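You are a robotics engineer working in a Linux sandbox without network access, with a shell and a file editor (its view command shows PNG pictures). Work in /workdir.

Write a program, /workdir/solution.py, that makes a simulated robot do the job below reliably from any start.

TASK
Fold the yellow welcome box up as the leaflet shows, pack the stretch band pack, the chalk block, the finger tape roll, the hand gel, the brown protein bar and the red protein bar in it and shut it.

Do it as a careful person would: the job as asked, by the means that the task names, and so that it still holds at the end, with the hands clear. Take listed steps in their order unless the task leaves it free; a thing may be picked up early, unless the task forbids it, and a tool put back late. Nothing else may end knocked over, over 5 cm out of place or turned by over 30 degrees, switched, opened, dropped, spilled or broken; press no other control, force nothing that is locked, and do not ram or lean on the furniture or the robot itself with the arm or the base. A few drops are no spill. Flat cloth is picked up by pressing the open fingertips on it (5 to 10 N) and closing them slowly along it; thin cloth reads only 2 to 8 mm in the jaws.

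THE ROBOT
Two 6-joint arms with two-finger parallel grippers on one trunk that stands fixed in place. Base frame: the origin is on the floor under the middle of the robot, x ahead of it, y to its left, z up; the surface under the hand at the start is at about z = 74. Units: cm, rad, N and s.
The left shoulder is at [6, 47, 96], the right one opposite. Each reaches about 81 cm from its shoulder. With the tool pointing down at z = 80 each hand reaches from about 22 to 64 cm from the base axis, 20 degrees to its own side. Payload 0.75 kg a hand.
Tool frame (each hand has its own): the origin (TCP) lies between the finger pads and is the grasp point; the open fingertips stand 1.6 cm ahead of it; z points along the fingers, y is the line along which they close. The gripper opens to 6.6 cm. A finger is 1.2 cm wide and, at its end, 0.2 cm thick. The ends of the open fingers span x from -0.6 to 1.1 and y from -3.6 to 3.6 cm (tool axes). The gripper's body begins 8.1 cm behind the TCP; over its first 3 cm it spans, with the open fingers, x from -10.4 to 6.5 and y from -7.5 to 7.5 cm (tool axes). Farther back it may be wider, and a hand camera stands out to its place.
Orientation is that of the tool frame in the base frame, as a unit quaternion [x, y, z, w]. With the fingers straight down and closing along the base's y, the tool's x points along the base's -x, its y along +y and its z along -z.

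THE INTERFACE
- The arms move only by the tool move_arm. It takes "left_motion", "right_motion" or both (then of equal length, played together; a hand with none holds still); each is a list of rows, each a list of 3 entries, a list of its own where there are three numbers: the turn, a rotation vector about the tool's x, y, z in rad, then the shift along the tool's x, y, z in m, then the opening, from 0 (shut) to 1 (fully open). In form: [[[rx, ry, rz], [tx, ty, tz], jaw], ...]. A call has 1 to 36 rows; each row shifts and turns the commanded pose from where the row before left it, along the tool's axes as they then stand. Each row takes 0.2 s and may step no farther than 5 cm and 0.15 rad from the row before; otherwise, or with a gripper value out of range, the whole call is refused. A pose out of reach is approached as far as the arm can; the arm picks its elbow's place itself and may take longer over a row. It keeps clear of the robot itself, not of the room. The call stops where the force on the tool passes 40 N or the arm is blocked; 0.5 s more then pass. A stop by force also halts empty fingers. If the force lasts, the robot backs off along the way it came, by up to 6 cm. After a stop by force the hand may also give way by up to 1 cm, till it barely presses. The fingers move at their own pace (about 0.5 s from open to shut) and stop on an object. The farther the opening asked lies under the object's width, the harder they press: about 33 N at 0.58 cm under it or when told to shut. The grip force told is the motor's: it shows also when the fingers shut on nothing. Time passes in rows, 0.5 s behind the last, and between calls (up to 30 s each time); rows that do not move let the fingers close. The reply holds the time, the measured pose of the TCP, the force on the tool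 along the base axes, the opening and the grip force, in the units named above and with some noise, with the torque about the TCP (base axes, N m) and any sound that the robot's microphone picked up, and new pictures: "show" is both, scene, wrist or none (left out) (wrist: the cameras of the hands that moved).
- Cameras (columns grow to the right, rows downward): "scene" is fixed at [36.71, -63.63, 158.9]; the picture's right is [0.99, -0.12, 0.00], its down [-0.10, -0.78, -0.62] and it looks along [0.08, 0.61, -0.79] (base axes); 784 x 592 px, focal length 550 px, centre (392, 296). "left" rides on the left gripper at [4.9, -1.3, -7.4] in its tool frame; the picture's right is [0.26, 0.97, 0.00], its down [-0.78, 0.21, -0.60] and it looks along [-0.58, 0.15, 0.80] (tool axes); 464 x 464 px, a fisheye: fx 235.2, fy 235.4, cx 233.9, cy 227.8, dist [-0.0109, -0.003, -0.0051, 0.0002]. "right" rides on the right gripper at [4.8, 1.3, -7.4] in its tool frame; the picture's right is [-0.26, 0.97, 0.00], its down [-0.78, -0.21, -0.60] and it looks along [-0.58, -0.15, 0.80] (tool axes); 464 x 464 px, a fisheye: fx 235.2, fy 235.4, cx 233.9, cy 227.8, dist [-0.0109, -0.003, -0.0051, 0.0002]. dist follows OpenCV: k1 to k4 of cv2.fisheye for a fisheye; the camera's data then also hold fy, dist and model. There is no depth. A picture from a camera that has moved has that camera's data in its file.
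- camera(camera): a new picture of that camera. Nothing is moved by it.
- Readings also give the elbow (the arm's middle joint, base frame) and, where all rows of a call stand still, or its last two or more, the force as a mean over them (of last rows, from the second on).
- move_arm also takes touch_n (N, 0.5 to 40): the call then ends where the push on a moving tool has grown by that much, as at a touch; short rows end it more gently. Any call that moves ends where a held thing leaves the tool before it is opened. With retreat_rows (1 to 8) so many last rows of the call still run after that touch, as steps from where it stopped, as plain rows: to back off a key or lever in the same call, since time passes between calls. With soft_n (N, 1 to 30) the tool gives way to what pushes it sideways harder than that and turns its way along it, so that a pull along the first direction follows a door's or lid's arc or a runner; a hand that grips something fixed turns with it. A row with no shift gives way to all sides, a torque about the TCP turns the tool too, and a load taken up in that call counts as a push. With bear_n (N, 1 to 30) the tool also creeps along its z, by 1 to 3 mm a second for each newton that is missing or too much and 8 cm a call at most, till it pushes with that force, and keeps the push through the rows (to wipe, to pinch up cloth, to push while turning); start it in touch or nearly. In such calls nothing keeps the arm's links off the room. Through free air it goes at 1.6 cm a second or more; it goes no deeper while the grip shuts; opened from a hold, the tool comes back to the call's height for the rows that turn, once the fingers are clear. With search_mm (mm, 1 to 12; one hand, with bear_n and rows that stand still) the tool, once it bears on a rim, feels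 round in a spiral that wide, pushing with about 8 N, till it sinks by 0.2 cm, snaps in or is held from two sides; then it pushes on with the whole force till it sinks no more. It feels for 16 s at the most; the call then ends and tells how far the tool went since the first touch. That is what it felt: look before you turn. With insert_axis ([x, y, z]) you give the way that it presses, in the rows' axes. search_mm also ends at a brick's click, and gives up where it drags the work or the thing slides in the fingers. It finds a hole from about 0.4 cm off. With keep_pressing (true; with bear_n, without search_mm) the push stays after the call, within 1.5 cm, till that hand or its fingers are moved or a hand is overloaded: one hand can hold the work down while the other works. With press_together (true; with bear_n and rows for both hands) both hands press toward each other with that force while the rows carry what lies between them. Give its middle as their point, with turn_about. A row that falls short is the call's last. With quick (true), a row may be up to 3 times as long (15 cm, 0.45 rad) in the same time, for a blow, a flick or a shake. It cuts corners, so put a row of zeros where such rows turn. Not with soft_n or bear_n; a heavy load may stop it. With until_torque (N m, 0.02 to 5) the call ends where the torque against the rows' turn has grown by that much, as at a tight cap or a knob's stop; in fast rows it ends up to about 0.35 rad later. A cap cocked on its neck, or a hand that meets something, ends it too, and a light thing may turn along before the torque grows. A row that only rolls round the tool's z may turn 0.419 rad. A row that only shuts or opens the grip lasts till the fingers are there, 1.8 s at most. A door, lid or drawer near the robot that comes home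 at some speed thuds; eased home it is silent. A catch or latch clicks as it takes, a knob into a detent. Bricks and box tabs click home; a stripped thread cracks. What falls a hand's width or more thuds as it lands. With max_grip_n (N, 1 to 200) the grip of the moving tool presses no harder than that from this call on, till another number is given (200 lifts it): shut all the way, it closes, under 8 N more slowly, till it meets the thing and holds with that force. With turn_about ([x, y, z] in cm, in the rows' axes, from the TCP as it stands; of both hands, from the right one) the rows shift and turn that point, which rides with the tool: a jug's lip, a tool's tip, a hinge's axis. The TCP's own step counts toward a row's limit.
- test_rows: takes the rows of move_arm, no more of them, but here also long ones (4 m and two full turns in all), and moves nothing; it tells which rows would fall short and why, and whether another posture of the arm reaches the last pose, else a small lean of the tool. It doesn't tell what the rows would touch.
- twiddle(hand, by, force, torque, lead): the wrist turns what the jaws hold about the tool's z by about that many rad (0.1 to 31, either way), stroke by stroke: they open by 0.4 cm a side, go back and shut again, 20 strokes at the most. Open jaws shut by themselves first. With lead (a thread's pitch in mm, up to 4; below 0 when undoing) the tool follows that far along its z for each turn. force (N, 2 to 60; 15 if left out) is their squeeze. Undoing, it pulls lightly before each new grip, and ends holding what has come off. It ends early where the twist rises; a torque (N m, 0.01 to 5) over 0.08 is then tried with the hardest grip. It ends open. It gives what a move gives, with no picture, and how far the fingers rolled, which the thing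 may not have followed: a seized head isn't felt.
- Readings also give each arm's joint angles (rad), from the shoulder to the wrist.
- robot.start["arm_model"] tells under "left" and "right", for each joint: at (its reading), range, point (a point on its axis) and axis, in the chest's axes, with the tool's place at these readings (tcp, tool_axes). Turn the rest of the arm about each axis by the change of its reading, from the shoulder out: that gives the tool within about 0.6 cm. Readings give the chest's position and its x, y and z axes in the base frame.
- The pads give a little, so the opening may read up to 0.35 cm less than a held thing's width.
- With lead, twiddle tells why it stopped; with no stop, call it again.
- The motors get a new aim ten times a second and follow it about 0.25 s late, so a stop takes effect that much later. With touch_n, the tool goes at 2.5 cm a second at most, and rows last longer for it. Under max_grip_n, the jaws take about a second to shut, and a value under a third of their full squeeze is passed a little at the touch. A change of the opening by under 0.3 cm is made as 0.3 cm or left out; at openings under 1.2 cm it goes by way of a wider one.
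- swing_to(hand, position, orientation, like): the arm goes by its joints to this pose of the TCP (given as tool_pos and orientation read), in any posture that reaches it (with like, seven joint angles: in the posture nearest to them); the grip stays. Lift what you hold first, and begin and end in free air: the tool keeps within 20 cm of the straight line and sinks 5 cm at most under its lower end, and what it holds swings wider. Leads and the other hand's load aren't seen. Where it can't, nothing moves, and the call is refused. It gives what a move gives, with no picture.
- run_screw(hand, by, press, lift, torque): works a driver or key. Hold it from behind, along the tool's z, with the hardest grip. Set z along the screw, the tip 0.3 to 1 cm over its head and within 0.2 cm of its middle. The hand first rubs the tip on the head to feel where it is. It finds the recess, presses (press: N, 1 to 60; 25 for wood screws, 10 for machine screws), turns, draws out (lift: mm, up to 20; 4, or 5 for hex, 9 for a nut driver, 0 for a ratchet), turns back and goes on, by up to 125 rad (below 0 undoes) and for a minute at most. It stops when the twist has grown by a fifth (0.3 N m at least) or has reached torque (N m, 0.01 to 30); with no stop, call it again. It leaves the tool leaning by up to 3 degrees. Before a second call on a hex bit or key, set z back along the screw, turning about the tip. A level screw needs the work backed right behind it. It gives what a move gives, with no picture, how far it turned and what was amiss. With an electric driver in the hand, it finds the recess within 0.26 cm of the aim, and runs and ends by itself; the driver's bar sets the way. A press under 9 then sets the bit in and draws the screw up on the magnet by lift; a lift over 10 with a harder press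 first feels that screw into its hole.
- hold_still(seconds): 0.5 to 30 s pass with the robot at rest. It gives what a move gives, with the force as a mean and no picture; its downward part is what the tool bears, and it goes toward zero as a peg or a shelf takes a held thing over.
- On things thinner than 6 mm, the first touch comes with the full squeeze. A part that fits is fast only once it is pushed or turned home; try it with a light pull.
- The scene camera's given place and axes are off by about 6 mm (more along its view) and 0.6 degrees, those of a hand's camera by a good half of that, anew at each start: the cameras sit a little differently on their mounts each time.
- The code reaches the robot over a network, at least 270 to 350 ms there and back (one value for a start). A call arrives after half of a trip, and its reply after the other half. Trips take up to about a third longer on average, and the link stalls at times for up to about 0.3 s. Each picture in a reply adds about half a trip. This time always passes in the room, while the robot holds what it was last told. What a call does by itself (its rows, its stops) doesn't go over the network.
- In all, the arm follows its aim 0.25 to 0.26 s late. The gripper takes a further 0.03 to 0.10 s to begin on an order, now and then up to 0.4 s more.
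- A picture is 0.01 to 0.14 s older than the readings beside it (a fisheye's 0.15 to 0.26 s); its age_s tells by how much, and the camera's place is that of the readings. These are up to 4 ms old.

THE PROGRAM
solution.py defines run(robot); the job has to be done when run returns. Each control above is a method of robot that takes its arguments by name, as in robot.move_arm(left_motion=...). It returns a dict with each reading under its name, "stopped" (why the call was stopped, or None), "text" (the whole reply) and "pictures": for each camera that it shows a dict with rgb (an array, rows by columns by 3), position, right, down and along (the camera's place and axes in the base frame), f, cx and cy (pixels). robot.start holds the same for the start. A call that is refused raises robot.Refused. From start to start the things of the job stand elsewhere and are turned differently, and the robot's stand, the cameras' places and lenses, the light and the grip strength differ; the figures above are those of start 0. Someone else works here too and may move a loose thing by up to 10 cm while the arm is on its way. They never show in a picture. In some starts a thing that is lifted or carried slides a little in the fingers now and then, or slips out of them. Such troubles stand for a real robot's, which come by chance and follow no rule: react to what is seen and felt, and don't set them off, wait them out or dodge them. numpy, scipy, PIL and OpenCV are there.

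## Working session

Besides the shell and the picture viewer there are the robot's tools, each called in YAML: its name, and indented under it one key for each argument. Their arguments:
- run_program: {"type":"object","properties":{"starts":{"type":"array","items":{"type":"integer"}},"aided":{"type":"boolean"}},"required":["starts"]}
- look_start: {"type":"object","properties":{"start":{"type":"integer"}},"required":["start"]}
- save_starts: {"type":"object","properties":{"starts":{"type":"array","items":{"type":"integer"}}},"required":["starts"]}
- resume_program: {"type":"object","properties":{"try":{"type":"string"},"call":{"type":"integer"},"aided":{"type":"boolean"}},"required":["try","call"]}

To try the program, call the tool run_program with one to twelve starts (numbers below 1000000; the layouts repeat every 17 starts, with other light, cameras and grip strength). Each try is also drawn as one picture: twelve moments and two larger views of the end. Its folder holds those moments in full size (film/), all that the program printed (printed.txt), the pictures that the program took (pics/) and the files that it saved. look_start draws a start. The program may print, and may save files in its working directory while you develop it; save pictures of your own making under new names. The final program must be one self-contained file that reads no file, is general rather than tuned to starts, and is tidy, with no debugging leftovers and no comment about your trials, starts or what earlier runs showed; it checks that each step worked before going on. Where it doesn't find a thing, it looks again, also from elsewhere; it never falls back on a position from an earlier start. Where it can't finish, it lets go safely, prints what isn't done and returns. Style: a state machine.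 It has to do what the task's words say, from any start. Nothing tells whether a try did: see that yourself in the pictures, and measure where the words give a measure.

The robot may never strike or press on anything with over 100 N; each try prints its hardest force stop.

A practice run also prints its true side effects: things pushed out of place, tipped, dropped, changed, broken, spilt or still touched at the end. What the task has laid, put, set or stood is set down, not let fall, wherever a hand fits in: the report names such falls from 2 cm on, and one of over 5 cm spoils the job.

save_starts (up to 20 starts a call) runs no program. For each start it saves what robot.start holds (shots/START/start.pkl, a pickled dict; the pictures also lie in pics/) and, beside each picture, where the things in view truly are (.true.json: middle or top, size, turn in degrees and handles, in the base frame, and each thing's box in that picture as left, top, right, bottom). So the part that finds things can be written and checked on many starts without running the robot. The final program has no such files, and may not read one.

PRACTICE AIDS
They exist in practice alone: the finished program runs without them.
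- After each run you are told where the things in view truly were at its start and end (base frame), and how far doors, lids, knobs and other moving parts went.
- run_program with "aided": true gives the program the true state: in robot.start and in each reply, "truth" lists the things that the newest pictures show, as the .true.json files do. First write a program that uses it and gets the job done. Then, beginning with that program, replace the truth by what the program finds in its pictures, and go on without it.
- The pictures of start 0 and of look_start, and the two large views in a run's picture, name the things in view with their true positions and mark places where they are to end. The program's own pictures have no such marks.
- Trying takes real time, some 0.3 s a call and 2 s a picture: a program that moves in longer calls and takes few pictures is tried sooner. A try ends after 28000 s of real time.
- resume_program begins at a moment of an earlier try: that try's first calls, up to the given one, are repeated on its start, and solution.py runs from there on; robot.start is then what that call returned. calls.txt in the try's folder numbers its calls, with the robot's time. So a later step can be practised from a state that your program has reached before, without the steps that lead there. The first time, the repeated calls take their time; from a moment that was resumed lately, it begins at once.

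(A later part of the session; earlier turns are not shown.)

View /workdir/v/a.png

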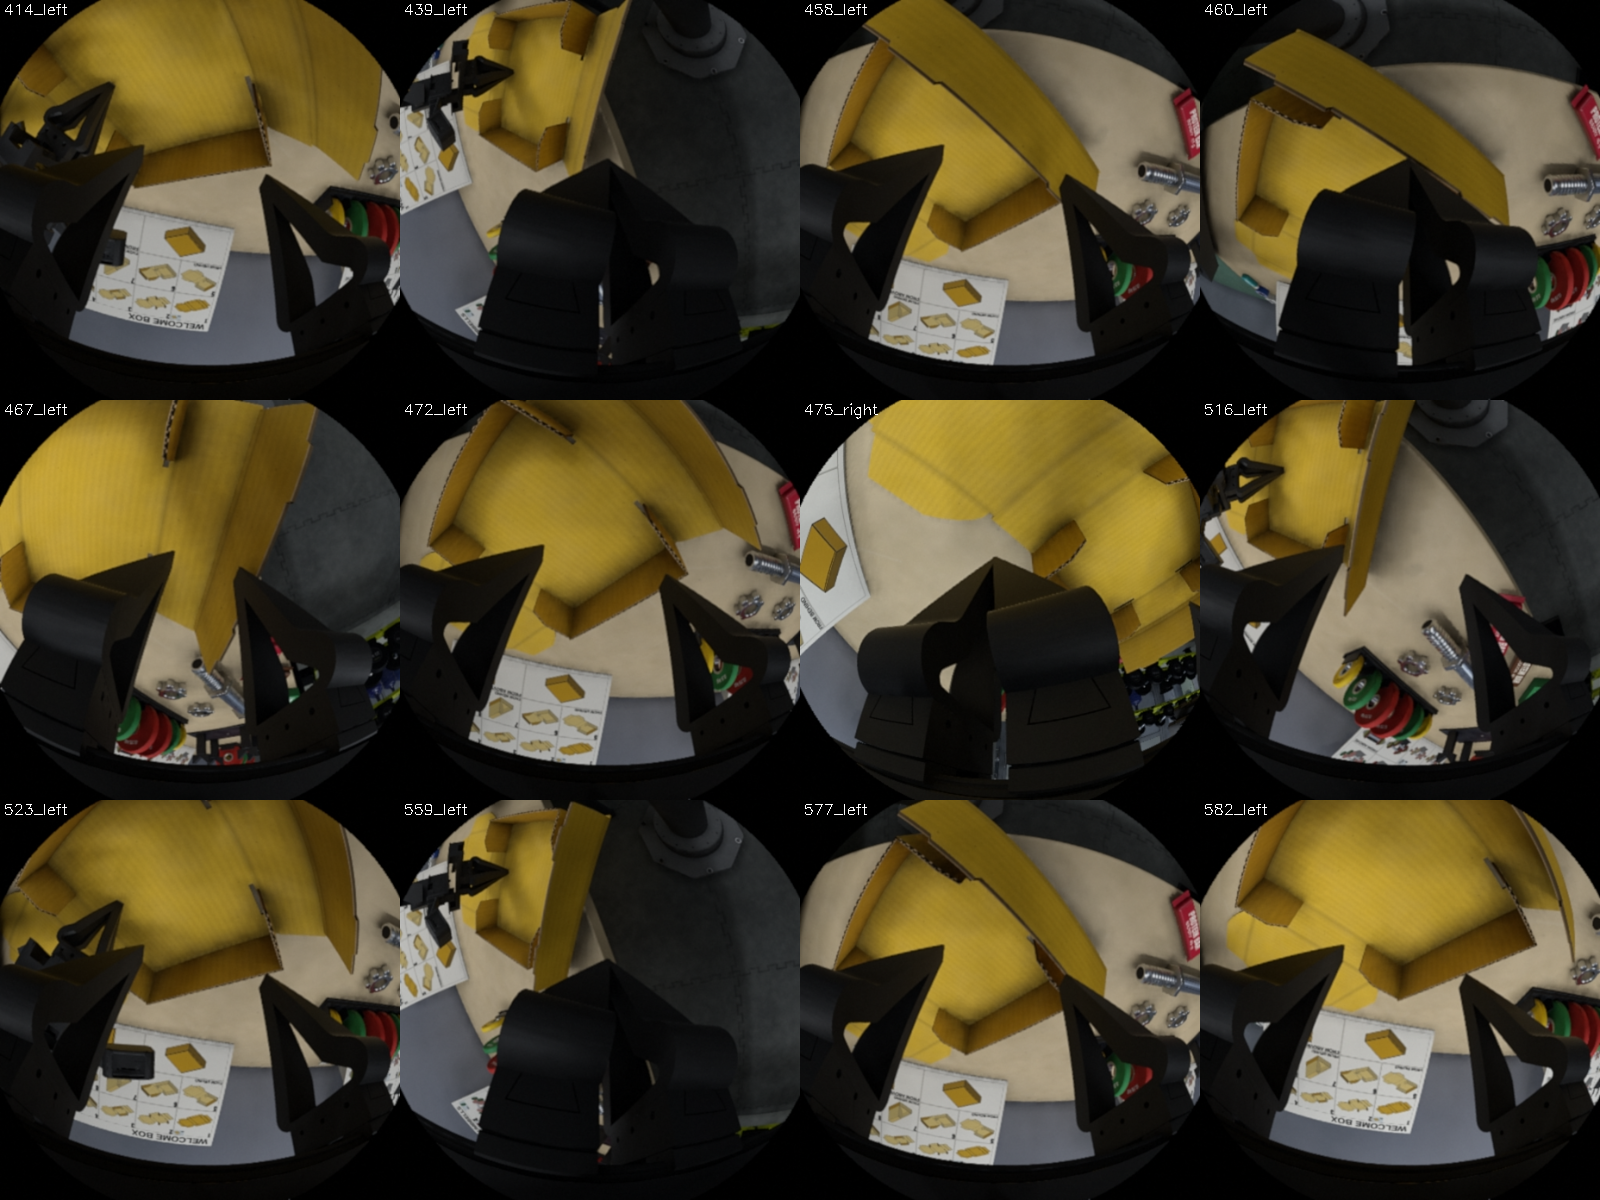

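```bash
cd /workdir && cat dev/dbg.py mk.sh st.sh sh.sh; cat dev/bench.py
```

```text
import pickle, copy, traceback, time
np.set_printoptions(precision=2, suppress=True, linewidth=200)
LOG=[]; TRUTH={}; MARKS={}; BASE=[0]; DBG={}; OUT=[]; COUNT=[0]
_print=print
def log(*a,end='\n'): OUT.append(' '.join(str(np.round(x,2) if isinstance(x,float) else x) for x in a)+end)
def print(*a):
    import sys
    e=sys.exc_info()[1]
    log('!!',N(),*a); _print(N(),*a)
    if isinstance(e,(ValueError,cv2.error)): log(traceback.format_exc()); _print('EXC',traceback.format_exc()[-600:])
def short(n): return n.replace('yellow welcome box','').strip().replace('right ','near ').replace('left ','far ').replace('wall top','rim').replace(' wall','').replace('lid flap','tuck').replace('lid ','')
def N(): return '#%d'%(BASE[0]+COUNT[0])
class Counted:
    def __init__(s,r): s.r=r; s.start=r.start; s.Refused=r.Refused
    def __getattr__(s,k):
        f=getattr(s.r,k)
        def call(**kw):
            if SHOW[0] and k=='move_arm': kw['show']='scene' if SHOW[0]=='scene' and 'show' not in kw else 'both'
            COUNT[0]+=1; reply=f(**kw)
            if 'truth' in reply: TRUTH.update({short(t['name']):t for t in reply['truth']})
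            return reply
        return call
SHOW=[False]; JOB=[None]
_take=Rig.take
def _t(self,reply):
    r=_take(self,reply); h=JOB[0].hands
    LOG.append(dict(reply,n=BASE[0]+COUNT[0],box=(h.box.R,h.box.p,dict(h.box.folds)),aim={a.name:a.aim for a in self.arms},cal={a.name:(a.offset,a.camera_shift,a.camera_turn,a.table_tint) for a in self.arms}))
    if reply['stopped']: print('STOP',reply['stopped'][:130])
    for l in reply['text'].split('\n'):
        if 'heard' in l: log(N(),l[-110:])
        if 'out of reach' in l: print(l[-110:])
    return r
Rig.take=_t
_move=Rig.move
def _m(self,ways,**o):
    r=_move(self,ways,**o)
    who=[f.name for f in traceback.extract_stack() if f.name not in('_m','go','move','<module>')][-1]
    if who not in('travel','picture','lift','settle','hover','_tr'):
        log(N(),who,*['%s d %s F %s op %.2f'%(a.name[0],a.p-a.aim[1],np.round(a.force),a.opening) for a in ways],tru() if SHOW[0] else '')
    return r
Rig.move=_m
def tru():
    t={short(t['name']):t for t in JOB[0].hands.rig.reply.get('truth',[])}; b=t.get('')
    return 'T %s %s'%(b and '%.1f %.1f %.0f/%d'%(*b['centre'][:2],(b['yaw']+360)%360-180,b['tilt']),' '.join('%s=%.0f'%(''.join(w[0] for w in k.split()) if ' ' in k else k,v['now']) for k,v in sorted(t.items()) if 'now' in v and abs(v['now'])>0.7))
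_fit=fit_outline
def fit_outline(*a,**k):
    r=_fit(*a,**k); DBG.setdefault('q',[]).append(round(r[1],2)); return r
_locate=Hands.locate
def _l(s,view,folds=(),shapes=({},)):
    DBG['q']=[]
    try: return _locate(s,view,folds,shapes)
    finally: b=s.box; log(N(),'  V',b.p[:2],'%.1f'%b.yaw,'q',*DBG['q'],{k:round(b.folds[k]) for k in list(folds)+['inner']*(len(shapes)>1)},tru())
Hands.locate=_l
_lsq=least_squares
def least_squares(*a,**k):
    r=_lsq(*a,**k); DBG['cal']=r.cost; return r
_cal=Hands.calibrate
def _c(s):
    DBG['q']=[]
    try: _cal(s)
    finally: log(N(),'cal',DBG.get('cal'),*DBG['q'],s.box.p,s.box.yaw,tru())
Hands.calibrate=_c
_choose=choose
def choose(dislike,*groups):
    t0=time.process_time(); v=_choose(dislike,*groups); k=0; sp=[]
    for g in groups:
        n=len(g[0].option); sp+=[c.spare for c in g if list(c.option)==v[k:k+n]][:1]; k+=n
    who=traceback.extract_stack()[-2].name
    if who not in('view_down',): log(N(),'  choose',who,v,np.array(sp),'%.1fs'%(time.process_time()-t0))
    return v
def _show(tag,thing,r):
    t=TRUTH.get(thing.name)
    log(N(),'  '+tag,thing.name[:6],r and (np.round(r.p,1).tolist(),round(r.heading),round(float(r.misfit),1)),'T',t and (t['centre'],t['yaw'],t.get('tilt')))
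_again=Packer.seen_again
def _li(s,view,thing,lying,misfit):
    r=_again(s,view,thing,lying,misfit); _show('I',thing,r); return r
Packer.seen_again=_li
_range=Packer.range_on
def _ra(s,arm,thing,rough):
    r=_range(s,arm,thing,rough); _show('S',thing,r[0]); return r
Packer.range_on=_ra
_isp=Packer.is_packed
def _ip(s,arm,thing):
    r=_isp(s,arm,thing); t=TRUTH.get(thing.name); b=TRUTH.get('')
    if t and b: log(N(),'  P',thing.name[:6],r,'off',np.round((np.array(t['centre'])-b['centre'])@spin(UP,b['yaw']+180)-[*thing.slot[:2],0],1),'yaw',(t['yaw']-b['yaw'])%180,'tilt',t.get('tilt'))
    return r
Packer.is_packed=_ip
DROPS={}
_travel=Hands.travel
def _tr(s,arm,pose):
    who=traceback.extract_stack()[-2].name
    if who=='carry' and s.set_down and DROPS.get(s.set_down[1].name[:3]):
        v=DROPS[s.set_down[1].name[:3]].pop(0); rows=arm.rows
        def cut(way,step,turn):
            out=[]
            for p in way:
                (R0,p0)=arm.aim; n=1+int(np.linalg.norm(p.p-p0)/1.0); w=rotvec(R0.T@p.R)
                for t in np.arange(1,n+1)/n:
                    q=Pose(R0@rot(w*t),p0+(p.p-p0)*t,0.0)
                    if q.p[2]>TABLE+9.5 and ((q.p-s.box.p)@s.box.R)[1]<v:
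                        out+=rows([q],step,turn); arm.jaw=6.6; return out+rows([Pose(p=q.p+unit(p.p-p0)*1.5)],step,turn)+rows([Pose()],step,turn)
                out+=rows([p],step,turn)
            return out
        arm.rows=cut
        try: _travel(s,arm,pose)
        except Setback: pass
        finally: del arm.rows
        raise Setback('DROPPED at v=%.1f'%v)
    return _travel(s,arm,pose)
Hands.travel=_tr
def mark(job,name):
    h=job.hands; k=name; i=1
    while k in MARKS: i+=1; k='%s%d'%(name,i)
    MARKS[k]=copy.deepcopy(dict(call=BASE[0]+COUNT[0],truth=TRUTH,box=(h.box.R,h.box.p,dict(h.box.folds)),holder=h.holder and h.holder.name,clicks=h.rig.clicks,
        bench=BENCHES.index(h.bench),waiting={t.name:p for t,p in h.waiting.items()},firsts={t.name:tuple(l) for t,l in h.first_places.items()},ease=h.ease,placed=h.placed,packed=[t.name for t in h.packed],state=name,job={k:v for k,v in job.__dict__.items() if k not in('robot','hands','left','right','state','unsure')},
        arms=[({k:v for k,v in a.__dict__.items() if k not in('kin','bench')},a.kin.__dict__) for a in h.rig.arms]))
    log('== MARK',k,N(),'t=%.0f'%h.rig.reply.get('time_s',0))
def restore(robot,m):
    job=object.__new__(Job); h=job.hands=object.__new__(Packer); g=h.rig=object.__new__(Rig); job.robot=g.robot=robot; g.reply=robot.start; arms=[]
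    for d,k in m['arms']:
        a=object.__new__(Arm); a.__dict__.update(d); a.kin=object.__new__(Kinematics); a.kin.__dict__.update(k); arms.append(a)
    g.arms=tuple(arms); g.left,g.right=h.left,h.right=job.left,job.right=arms; h.box=Box(*m['box']); TRUTH.update(m['truth']); BASE[0]=m['call']
    h.holder=m['holder'] and getattr(h,m['holder']); g.clicks=m['clicks']; h.ease=m['ease']; h.placed=m.get('placed'); h.packed=[t for t in THINGS if t.name in m['packed']]; h.overviews={}; h.set_down=None; h.last_held={}
    by={t.name:t for t in THINGS}; h.first_places={by[n]:Lying(*l) for n,l in m.get('firsts',{}).items()}; h.waiting={by[n]:p for n,p in m.get('waiting',{}).items()}; h.take_bench(BENCHES[m.get('bench',0)])
    job.__dict__.update(m['job']); job.unsure=None; job.peaks.setdefault('front',100); job.state=getattr(job,{'crease_rim':'raise_front'}.get(m['state'],m['state'])); JOB[0]=job
    return job
def resume(robot,run,name): return restore(robot,pickle.load(open('/workdir/runs/%s/marks.pkl'%run,'rb'))[name])
def _wrap(name):
    f=getattr(Job,name)
    def g(self):
        if self.state.__name__==name:
            mark(self,name); SHOW[0]=name in SHOW_IN
            if name==STOP_AT: return None
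        return f(self)
    g.__name__=name; setattr(Job,name,g)
for _n in [n for n,f in Job.__dict__.items() if callable(f) and n not in('__init__','run','let_go','recover','crease','go_to_station') and f.__code__.co_argcount==1]: _wrap(_n)
RESUME=None; STOP_AT=None; SHOW_IN=(); SCRIPT=None
def run(robot):
    robot=Counted(robot)
    try:
        if RESUME: job=resume(robot,*RESUME)
        else:
            TRUTH.update({short(t['name']):t for t in robot.start.get('truth',[])}); job=JOB[0]=Job(robot)
        SCRIPT(job) if SCRIPT else job.run()
    finally:
        pickle.dump([robot.start]+LOG,open('log.pkl','wb')); pickle.dump(MARKS,open('marks.pkl','wb')); open('dbg.txt','w').write(''.join(OUT))
#!/bin/bash
# usage: mk.sh [python lines for the debug build]
cd /workdir/dev; cat motion.py box.py sight.py plan.py things.py bench.py hands.py packer.py job.py dbg.py > ../solution.py; printf '%s\n' "$@" >> ../solution.py; python3 -m py_compile ../solution.py; date
#!/bin/bash
# one line per try: troubles and roll results
for d in runs/$1*; do python3 - "$d" <<'P'
import sys,re
d=sys.argv[1]; L=open(d+'/dbg.txt').read().split('\n'); out=[]; mark=''
for l in L:
    if 'MARK' in l: mark=l.split()[2]
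    g=lambda k:(re.findall(r' %s=(-?\d+)'%k,l) or ['-'])[0]
    if ' V ' in l and mark=='raise_front' and "'front'" in l: out.append('s%s/%s'%(g('fs'),g('ns')))
    if ' V ' in l and mark.startswith('roll_front') and "'inner'" in l: out.append('f%s r%s i%s'%(g('front'),g('rim'),g('inner')))
    if 'heard' in l and 'click' in l: out.append('%dx click@%s'%(l.count('click'),mark[:4]))
    if l.startswith('!!') and 'packed and shut' not in l: out.append('['+l[3:75]+']')
print(d[5:],' '.join(out),re.findall(r't=\d+',' '.join(L))[-1])
P
done
#!/bin/bash
cut -c1-${3:-210} runs/$1*/dbg.txt | sed 's/ [fn][bf]e=[-0-9]*//g; s/ [fn]s=[0-9]*//g' | grep -v 'set_to_work [lr]' | head -${2:-40}


Strip = namedtuple('Strip', 'arm first last heading')


class Bench:
    """How the table lies before the robot, and where on it the work is done. Its own x runs away from its near edge.

    The stations give for each fold the arm that makes it, and the card's place (x, y, yaw) at which both hands reach it.
    The left and the right hand slide the open card with a fingertip each on the drag spots, given in the card's axes.
    Where the card needs the room of the things to pack, these wait on strips, given in the table's axes."""
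    NEAR_EDGE, WALL, MIDDLE = 25.5, 96.0, np.array([43.0, -2.5, TABLE])
    LEAFLET_FRONT, LEAFLET_END = 64.0, -19.0

    def __init__(self, turn, origin, drag_spots, stations, strips=(), turning_place=None):
        self.R, self.origin = spin(UP, turn), np.array([*origin, 0.0])
        self.stations = {name: (arm, place) for place, folds in stations.items() for name, arm in folds.items()}
        self.strips = [Strip(arm, *(self.origin + self.R @ (*end, TABLE) for end in ends), heading + turn)
                       for arm, *ends, heading in strips]
        self.drag_spots, self.turning_place = drag_spots, turning_place
        self.packing_place = self.stations['back'][1]

    def own(self, points):
        return (points - self.origin) @ self.R

    def bears(self, point):
        return self.own(point)[0] > self.NEAR_EDGE + 1.5

    def elbow_room(self, body):
        """How far some balls stay from the wall behind the table, and from where the leaflet may stand, leaning back."""
        x, y, z = self.own(body[:, :3]).T
        off_leaflet = np.maximum(self.LEAFLET_FRONT + 0.5 * (z - TABLE) - x, self.LEAFLET_END - y)
        return (np.minimum(off_leaflet, self.WALL - x) - body[:, 3]).min()


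SQUARE = Bench(0, (0, 0), [(-2, 12), (0, -22)], {
    (42.5, -5, -18): {'far side': 'right', 'near side': 'left'},
    (40.3, -4.8, 11): {'far back ear': 'right', 'near back ear': 'right', 'far front ear': 'left', 'near front ear': 'left',
                       'front': 'left', 'rim': 'left'},
    (42, 7, -3): {'tuck': 'right', 'far wing': 'right'},
    (43.5, 7.6, 3.5): {'near wing': 'right'},
    (41, 3.5, 0): {'back': 'right'}})
ACROSS_CORNER = Bench(-45, (-0.7, 6.4), [(-4, 16), (8, -15.5)], {
    (41, -15, -31): {'far side': 'right', 'near side': 'left'},
    (41.3, -11.7, -31): {'far back ear': 'right', 'near back ear': 'right'},
    (36, -14, -35): {'far front ear': 'right', 'near front ear': 'left'},
    (36.2, -10.3, -18): {'front': 'left'},
    (37, -3.5, 4): {'rim': 'left'},
    (45.3, -2.8, -30): {'tuck': 'right'},
    (53.7, -17, -105): {'far wing': 'right', 'near wing': 'left'},
    (38.2, -2.8, -5): {'back': 'right'}},
    strips=[Strip('right', (68, -29.5), (94, -29.5), 0), Strip('left', (29.3, 41), (29.3, 76), 50)],
    turning_place=(53, -11, -60))
BENCHES = (SQUARE, ACROSS_CORNER)
```

```bash
cd /workdir && cat dev/motion.py; cat dev/box.py
```

```text
from collections import namedtuple
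from contextlib import suppress
from functools import cached_property, partial
from itertools import combinations, product
from types import MappingProxyType

import numpy as np
import cv2
from scipy.optimize import least_squares
from scipy.spatial.transform import Rotation

UP = np.array([0.0, 0.0, 1.0])
TABLE, WORK_AREA = 74.0, (40.0, -8.0)
STAND_FRONT, STAND_TOP = 19.5, 83.8
FULL_OPENING = 6.6


class Setback(Exception):
    """A step did not go as planned and may be tried again."""


class OutOfReach(Setback):
    """No posture of the arm does what is asked."""


def unit(v):
    v = np.asarray(v, float)
    return v / max(np.linalg.norm(v), 1e-12)


def level(v):
    return unit([v[0], v[1], 0.0])


def apart(a, b):
    return np.linalg.norm((a - b)[:2])


def rot(v):
    return cv2.Rodrigues(np.asarray(v, float))[0]


def rotvec(R):
    return Rotation.from_matrix(R).as_rotvec()


def spin(axis, degrees):
    return rot(unit(axis) * np.radians(degrees))


def leaning(toward, degrees):
    """Direction that points down, leant by so many degrees toward a level direction."""
    a = np.radians(degrees)
    return level(toward) * np.sin(a) - UP * np.cos(a)


def tool_axes(z, x=None, y=None):
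    """Tool orientation with the fingers along z and its x (or y) axis as near as may be to the one given."""
    z = unit(z)
    if x is None:
        x = np.cross(y, z)
    x = unit(x - z * np.dot(x, z))
    return np.stack([x, np.cross(z, x), z], 1)


Pose = namedtuple('Pose', 'R p jaw load', defaults=(None, None, None, np.zeros(6)))


def lowest_corner(R, y=0.0):
    """The lowest point of a fingertip's end, in the tool's axes."""
    return np.array([0.42 - 0.52 * np.clip(R[2, 0] / 0.1, -1, 1), y, 1.6])


def touching(R, point, jaw=0.0, finger=0, force=(0, 0, 0)):
    """The pose in which a fingertip (-1, 1, or 0 for both) lies at a point and pushes with a force."""
    reach = R @ lowest_corner(R, finger * jaw / 2)
    return Pose(R, point - reach, jaw, np.r_[force, np.cross(reach, force)])


def raised(pose, height):
    return Pose(pose.R, pose.p + UP * height, pose.jaw)


def damped_step(J, error):
    return np.linalg.solve(J.T @ J + 0.1 * np.eye(6), J.T @ error)


class Kinematics:
    JOINTS = [0, 1, 3, 4, 5, 6]
    WEIGHT = np.array([1, 1, 1, 20, 20, 20.0])
    LEAST_ELBOW_BEND = 0.2

    def __init__(self, model, chest):
        j = self.JOINTS
        self.q0 = np.array(model['at'])[j]
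        self.limits = np.array(model['range'])[j]
        self.limits[2, 0] = self.LEAST_ELBOW_BEND
        self.points = np.array(model['point'])[j] + chest
        self.axes = np.array([unit(a) for a in np.array(model['axis'])[j]])
        self.p0 = np.array(model['tcp']) + chest
        self.R0 = Rotation.from_matrix(np.array(model['tool_axes']).T).as_matrix()
        self.shoulder = self.points[1]

    def chain(self, q):
        R, t, axes, points = np.eye(3), np.zeros(3), [], []
        for a, c, dq in zip(self.axes, self.points, q - self.q0):
            axes.append(R @ a)
            points.append(R @ c + t)
            r = rot(a * dq)
            t = R @ (c - r @ c) + t
            R = R @ r
        return R @ self.R0, R @ self.p0 + t, np.array(axes), np.array(points)

    def forward(self, q):
        return self.chain(q)[:2]

    def jacobian(self, q):
        _, p, axes, points = self.chain(q)
        return np.vstack([np.cross(axes, p - points).T, axes.T])

    def inverse(self, R, p, q):
        """Joint angles near q for a tool pose, and how far they miss it."""
        q = np.array(q, float)
        for _ in range(40):
            R1, p1, axes, points = self.chain(q)
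            e = np.r_[p - p1, cv2.Rodrigues(R @ R1.T)[0].ravel()] * self.WEIGHT
            if np.linalg.norm(e) < 2e-3:
                break
            J = np.vstack([np.cross(axes, p1 - points).T, axes.T]) * self.WEIGHT[:, None]
            d = damped_step(J, e)
            at_limit = np.where(d < 0, q <= self.limits[:, 0], q >= self.limits[:, 1])
            if at_limit.any():
                d = damped_step(J * ~at_limit, e)
            q = np.clip(q + d * 0.4 / max(np.abs(d).max(), 0.4), *self.limits.T)
        return q, float(np.linalg.norm(e))

    def solve(self, R, p):
        """Joint angles for a tool pose in the usual posture, elbow up and wrist bent down."""
        x, y, _ = p - R[:, 2] * 20 - self.shoulder
        return self.inverse(R, p, [np.arctan2(y, x) * self.axes[0, 2], 0.6, 1.0, 0.0, 1.3, 0.0])


class Arm:
    """One arm. Rows are planned in joint space, so that sag and friction lag can be made up for."""
    FRICTION = np.array([5.4, 12.5, 6.8, 2.5, 1.5, 4.0]) / 1000
    SAG = np.array([0.0, 22.0, 9.0, 0.0, 0.0, 0.0]) / 1000
    STIFFNESS = np.array([70, 285, 165, 40, 60, 15.0]) * 100

    def __init__(self, name, reading):
        self.name = name
        self.kin = Kinematics(reading['arm_model'][name], np.array(reading['chest position']))
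        self.offset = np.zeros(6)
        self.camera_shift, self.camera_turn = np.zeros(3), np.eye(3)
        self.bench = self.table_tint = None
        self.read(reading)
        self.jaw = self.opening
        self.load = np.zeros(6)
        self.sense = np.zeros(6)
        self.bias = np.zeros(6)
        self.q = self.q_now
        self.aim = self.command = (self.R, self.p)
        self.lost = True

    def read(self, reading):
        n = self.name
        self.told = Rotation.from_quat(reading[n + '_orientation']).as_matrix(), np.array(reading[n + '_tool_pos'], float)
        self.opening = reading[n + '_opening']
        self.force = np.array(reading.get(n + '_mean force', reading[n + '_wrist_force']), float)
        joints = np.array(reading[n + '_joint angles'])[Kinematics.JOINTS]
        self.q_now = self.kin.inverse(*self.told, joints)[0] + self.offset
        self.R, self.p = self.kin.forward(self.q_now)

    @property
    def held_up(self):
        """How far the tool is above where it was sent."""
        return self.p[2] - self.aim[1][2]

    def view(self, picture):
        """A picture of this arm's camera, put where the camera truly is."""
        view = View(picture, self.table_tint)
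        R, p = self.told
        view.eye = self.p + self.R @ ((view.eye - p) @ R + self.camera_shift)
        view.R = self.R @ self.camera_turn @ R.T @ view.R
        return view

    def give(self, q, load):
        return self.kin.jacobian(q).T @ load / self.STIFFNESS

    def lead(self, q, p):
        """What has to be added to joint angles q for the arm to come to rest at them, bearing its load."""
        weight = np.ones(6)
        weight[1] = np.linalg.norm((p - self.kin.shoulder)[:2]) / 55
        return weight * (self.FRICTION * self.sense - self.SAG) + self.give(q, self.load) + self.bias - self.offset

    def rebase(self):
        """Take the pose that is read as the one aimed at, with the command left as it is."""
        q_command = self.kin.inverse(*self.command, self.q_now)[0]
        self.bias += q_command - self.q_now - self.lead(self.q_now, self.p)
        self.q, self.aim = self.q_now, (self.R, self.p)

    def relieve(self, most):
        """From the next row on, press with no more than so many newtons where the tool now touches."""
        excess = max(np.linalg.norm(self.force) - most, 0)
        self.bias += self.give(self.q, np.r_[unit(self.force) * excess, 0, 0, 0])

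    def rows(self, way, step, turn):
        """Rows that lead through poses; what a pose leaves open stays as it is."""
        out = []
        for R1, p1, jaw1, load1 in way:
            (R0, p0), jaw0, load0 = self.aim, self.jaw, self.load
            R1 = R0 if R1 is None else R1
            p1 = p0 if p1 is None else np.asarray(p1, float)
            jaw1 = jaw0 if jaw1 is None else jaw1
            w = rotvec(R0.T @ R1)
            n = 1 + int(np.linalg.norm([(p1 - p0) / step, w / turn, (load1 - load0)[:3] / 6], axis=1).max())
            for t in np.arange(1, n + 1) / n:
                R, p = R0 @ rot(w * t), p0 + (p1 - p0) * t
                q = self.kin.inverse(R, p, self.q)[0]
                self.sense = np.clip(self.sense + (q - self.q) / 0.002, -1, 1)
                self.bias = self.bias * np.exp(-np.linalg.norm(p - self.aim[1]) / 10)
                self.q, self.aim = q, (R, p)
                self.jaw, self.load = jaw0 + (jaw1 - jaw0) * t, load0 + (load1 - load0) * t
                out += self.rows_to(*self.kin.forward(q + self.lead(q, p)))
        return out

    def rows_to(self, R, p):
        Rc, pc = self.command
        w = rotvec(Rc.T @ R)
        n = int(max(np.linalg.norm(p - pc) / 4.9, np.linalg.norm(w) / 0.145)) + 1
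        out = []
        for k in range(n):
            shift = (Rc @ rot(w * k / n)).T @ (p - pc) / n / 100
            out.append([(w / n).tolist(), shift.tolist(), float(np.clip(self.jaw / FULL_OPENING, 0, 1))])
        self.command = (R, p)
        return out


class Rig:
    """Both arms behind one robot interface."""

    def __init__(self, robot):
        self.robot = robot
        self.reply = robot.start
        self.left, self.right = Arm('left', robot.start), Arm('right', robot.start)
        self.arms = (self.left, self.right)
        self.clicks = 0

    def take(self, reply):
        self.reply = reply
        self.clicks += str(reply.get('heard')).count('click')
        for arm in self.arms:
            arm.read(reply)
        return reply

    def swing(self, arm, R, p, q=None):
        """Go to a pose by the joints; after this the commanded pose is known exactly."""
        q = arm.kin.inverse(R, p, arm.q_now if q is None else q)[0] - arm.offset
        R, p = arm.kin.forward(q)
        self.take(self.robot.swing_to(hand=arm.name, position=[float(c) for c in p],
                                      orientation=Rotation.from_matrix(R).as_quat().tolist(),
                                      like=np.insert(q, 2, 0.0).tolist()))
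        arm.command, arm.lost = (R, p), False
        arm.sense = np.sign(q + arm.offset - arm.q)
        arm.rebase()

    def move(self, ways, step=3.5, turn=0.12, rest=0, show=None, **options):
        """Run {arm: waypoints} together. Returns False if the robot stopped the motion."""
        plans = {arm: arm.rows(way, step, turn) for arm, way in ways.items()}
        length = max(len(rows) for rows in plans.values()) + rest
        for arm, rows in plans.items():
            rows += [[[0, 0, 0], [0, 0, 0], rows[-1][2]]] * (length - len(rows))
        for first in range(0, length, 36):
            call = {arm.name + '_motion': rows[first:first + 36] for arm, rows in plans.items()}
            if show and first + 36 >= length:
                call['show'] = show
            reply = self.take(self.robot.move_arm(**call, **options))
            if reply['stopped'] or 'out of reach' in reply['text']:
                for arm in self.arms if 'force' in str(reply['stopped']) else plans:
                    arm.command, arm.lost, arm.load = arm.told, True, np.zeros(6)
                    arm.rebase()
                return False
        return True

    def go(self, arm, *way, **options):
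        return self.move({arm: way}, **options)

    def settle(self, arm, tolerance=0.12, tries=2):
        """Work off what is left of the position error, in free air."""
        R, p = arm.aim
        for _ in range(tries):
            if np.linalg.norm(arm.p - p) < tolerance:
                break
            arm.rebase()
            self.go(arm, Pose(R, p))

    def wait(self, seconds):
        self.take(self.robot.hold_still(seconds=seconds))

    def picture(self, arm):
        self.go(arm, Pose(load=arm.load), show='wrist')
        return self.reply['pictures'][arm.name]


CARD = 0.3
U, V = np.array([1.0, 0.0, 0.0]), np.array([0.0, 1.0, 0.0])


class Panel:
    """A convex piece of the blank, in the flat blank's axes; its hinge runs through pivot, and it lies toward out."""

    def __init__(self, parent, pivot, out, outline):
        self.parent = parent
        self.pivot = np.array([*pivot, CARD / 2])
        self.out = np.array([*out, 0.0])
        self.axis = np.cross(self.out, UP)
        outline = np.array(outline, float)
        self.outline = outline if cv2.contourArea(outline.astype(np.float32), True) > 0 else outline[::-1]
        along = np.roll(self.outline, -1, 0) - self.outline
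        self.normals = along[:, ::-1] * [1, -1] / np.linalg.norm(along, axis=1)[:, None]
        self.offsets = (self.normals * self.outline).sum(1)
        self.width = ((self.outline - pivot) @ np.array(out)).max()

    def covers(self, uv):
        return (uv @ self.normals.T <= self.offsets).all(-1)


def lay_out_blank():
    def strip(half, v0, v1, taper=0.0):
        return [(-half, v0), (half, v0), (half - taper, v1), (taper - half, v1)]

    panels = {'base': Panel(None, (0, 0), (0, 1), strip(10.65, -8.65, 8.65)),
              'front': Panel('base', (0, 8.65), (0, 1), strip(10.8, 8.65, 14.15)),
              'rim': Panel('front', (0, 14.15), (0, 1), strip(10.3, 14.15, 14.81)),
              'inner': Panel('rim', (0, 14.81), (0, 1), strip(10.3, 14.81, 20.15)),
              'back': Panel('base', (0, -8.65), (0, -1), strip(10.8, -8.65, -14.16)),
              'lid': Panel('back', (0, -14.16), (0, -1), strip(10.21, -14.16, -30.48)),
              'tuck': Panel('lid', (0, -30.48), (0, -1), strip(9.7, -30.48, -35.1, 1.0))}
    wing = [(10.21, -14.7), (12.05, -15.4), (13.1, -16.6), (14.05, -18.15), (14.88, -20.2), (14.88, -27.9), (10.21, -29.9)]
    for side, s in (('near', -1), ('far', 1)):
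        flip = np.array([s, 1])
        panels[side + ' side'] = Panel('base', (s * 10.65, 0), (s, 0),
                                       np.array([(10.65, -8.31), (16.15, -8.31), (16.15, 8.31), (10.65, 8.31)]) * flip)
        panels[side + ' wing'] = Panel('lid', (s * 10.21, -22.3), (s, 0), wing * flip)
        panels[side + ' tab'] = Panel('inner', (s * 6.0, 20.15), (0, 1),
                                      np.array([(4.2, 20.15), (7.7, 20.15), (7.5, 20.45), (4.4, 20.45)]) * flip)
        for end, t in (('front', 1), ('back', -1)):
            panels[f'{side} {end} ear'] = Panel(side + ' side', (s * 13.4, t * 8.31), (0, t), np.array(
                [(11.0, 8.31), (16.0, 8.31), (16.0, 12.1), (15.12, 14.3), (11.0, 14.3)]) * [s, t])
    return panels


PANELS = lay_out_blank()


def carried_by(name):
    return [name] + [n for key, panel in PANELS.items() if panel.parent == name for n in carried_by(key)]


def sample_edges(spacing=0.5):
    """Points along every panel's outline: {name: (points, outward normals, whether the edge is a crease)}."""
    samples = {}
    for name, panel in PANELS.items():
        points, normals = [], []
        for a, b, normal in zip(panel.outline, np.roll(panel.outline, -1, 0), panel.normals):
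            n = int(np.linalg.norm(b - a) / spacing)
            points += [a + (b - a) * (k + 0.5) / n for k in range(n)]
            normals += [normal] * n
        points, normals = np.array(points), np.array(normals)
        joined = [other for key, other in PANELS.items() if key == panel.parent or other.parent == name]
        crease = np.any([other.covers(points + normals * 0.02) for other in joined], 0)
        samples[name] = (np.c_[points, np.full(len(points), CARD / 2)], np.c_[normals, np.zeros(len(points))], crease)
    return samples


EDGES = sample_edges()
EDGE_OWNERS = np.array([name for name, (points, _, _) in EDGES.items() for _ in points])


class Box:
    """The box's pose (origin under the middle of its floor, v toward its front) and its folds in degrees."""

    def __init__(self, R, p, folds=None):
        self.R, self.p = np.array(R, float), np.array(p, float)
        self.folds = MappingProxyType({name: 0.0 for name in PANELS} if folds is None else dict(folds))

    def __call__(self, u, v=None, z=0.0):
        return self.p + self.R @ (u if v is None else np.array([u, v, z], float))

    def folded(self, folds):
        return Box(self.R, self.p, {**self.folds, **folds})

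    def around(self):
        """The box a little to each side of its place."""
        return [Box(self.R, self(u, v), self.folds) for u, v in ((0, 3), (0, -3), (3, 0), (-3, 0))]

    @property
    def yaw(self):
        return np.degrees(np.arctan2(self.R[1, 0], self.R[0, 0]))

    @cached_property
    def frames(self):
        """For each panel the turn and shift that take it from the flat blank to where it is."""
        frames = {}
        for name, panel in PANELS.items():
            R, t = frames.get(panel.parent, (self.R, self.p))
            r = spin(panel.axis, self.folds[name])
            frames[name] = (R @ r, R @ (panel.pivot - r @ panel.pivot) + t)
        return frames

    @cached_property
    def heights(self):
        return {name: (PANELS[name].outline @ R[2, :2]).max() + t[2] for name, (R, t) in self.frames.items()}

    def own(self, point):
        return (point - self.p) @ self.R

    @property
    def top(self):
        """The height that a hand has to pass over while it stays on one side of a raised lid."""
        lid = carried_by('back') if self.folds['back'] > 35 and self.folds['lid'] < 45 else ()
        return max(height for name, height in self.heights.items() if name not in lid)

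    def depth(self, eye, rays):
        """How far along each ray the first panel lies."""
        nearest = np.full(len(rays), np.inf)
        for name, (R, t) in self.frames.items():
            start, way = (eye - t) @ R, rays @ R
            far = (CARD / 2 - start[2]) / np.where(np.abs(way[:, 2]) < 1e-6, 1e-6, way[:, 2])
            hit = (far > 0) & PANELS[name].covers(start[:2] + way[:, :2] * far[:, None])
            nearest = np.where(hit, np.minimum(nearest, far), nearest)
        return nearest
```

```bash
cd /workdir && ./mk.sh "STOP_AT='lock_front'" "SHOW_IN=('roll_front',)"; ls runs | grep -E '_start(6|23|40|57|74|91|108|125|176|193|210)$' | tr '\n' ' '
```

```text
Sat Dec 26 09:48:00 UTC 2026
109_start6 111_start176 112_start6 113_start6 114_start6 115_start6 116_start6 117_start6 118_start6 119_start6 120_start6 121_start6 122_start6 123_start23 123_start40 123_start57 123_start74 124_start23 125_start108 125_start23 125_start40 125_start57 125_start74 125_start91 126_start6 127_start125 127_start23 127_start40 127_start57 128_start193 131_start210 
```

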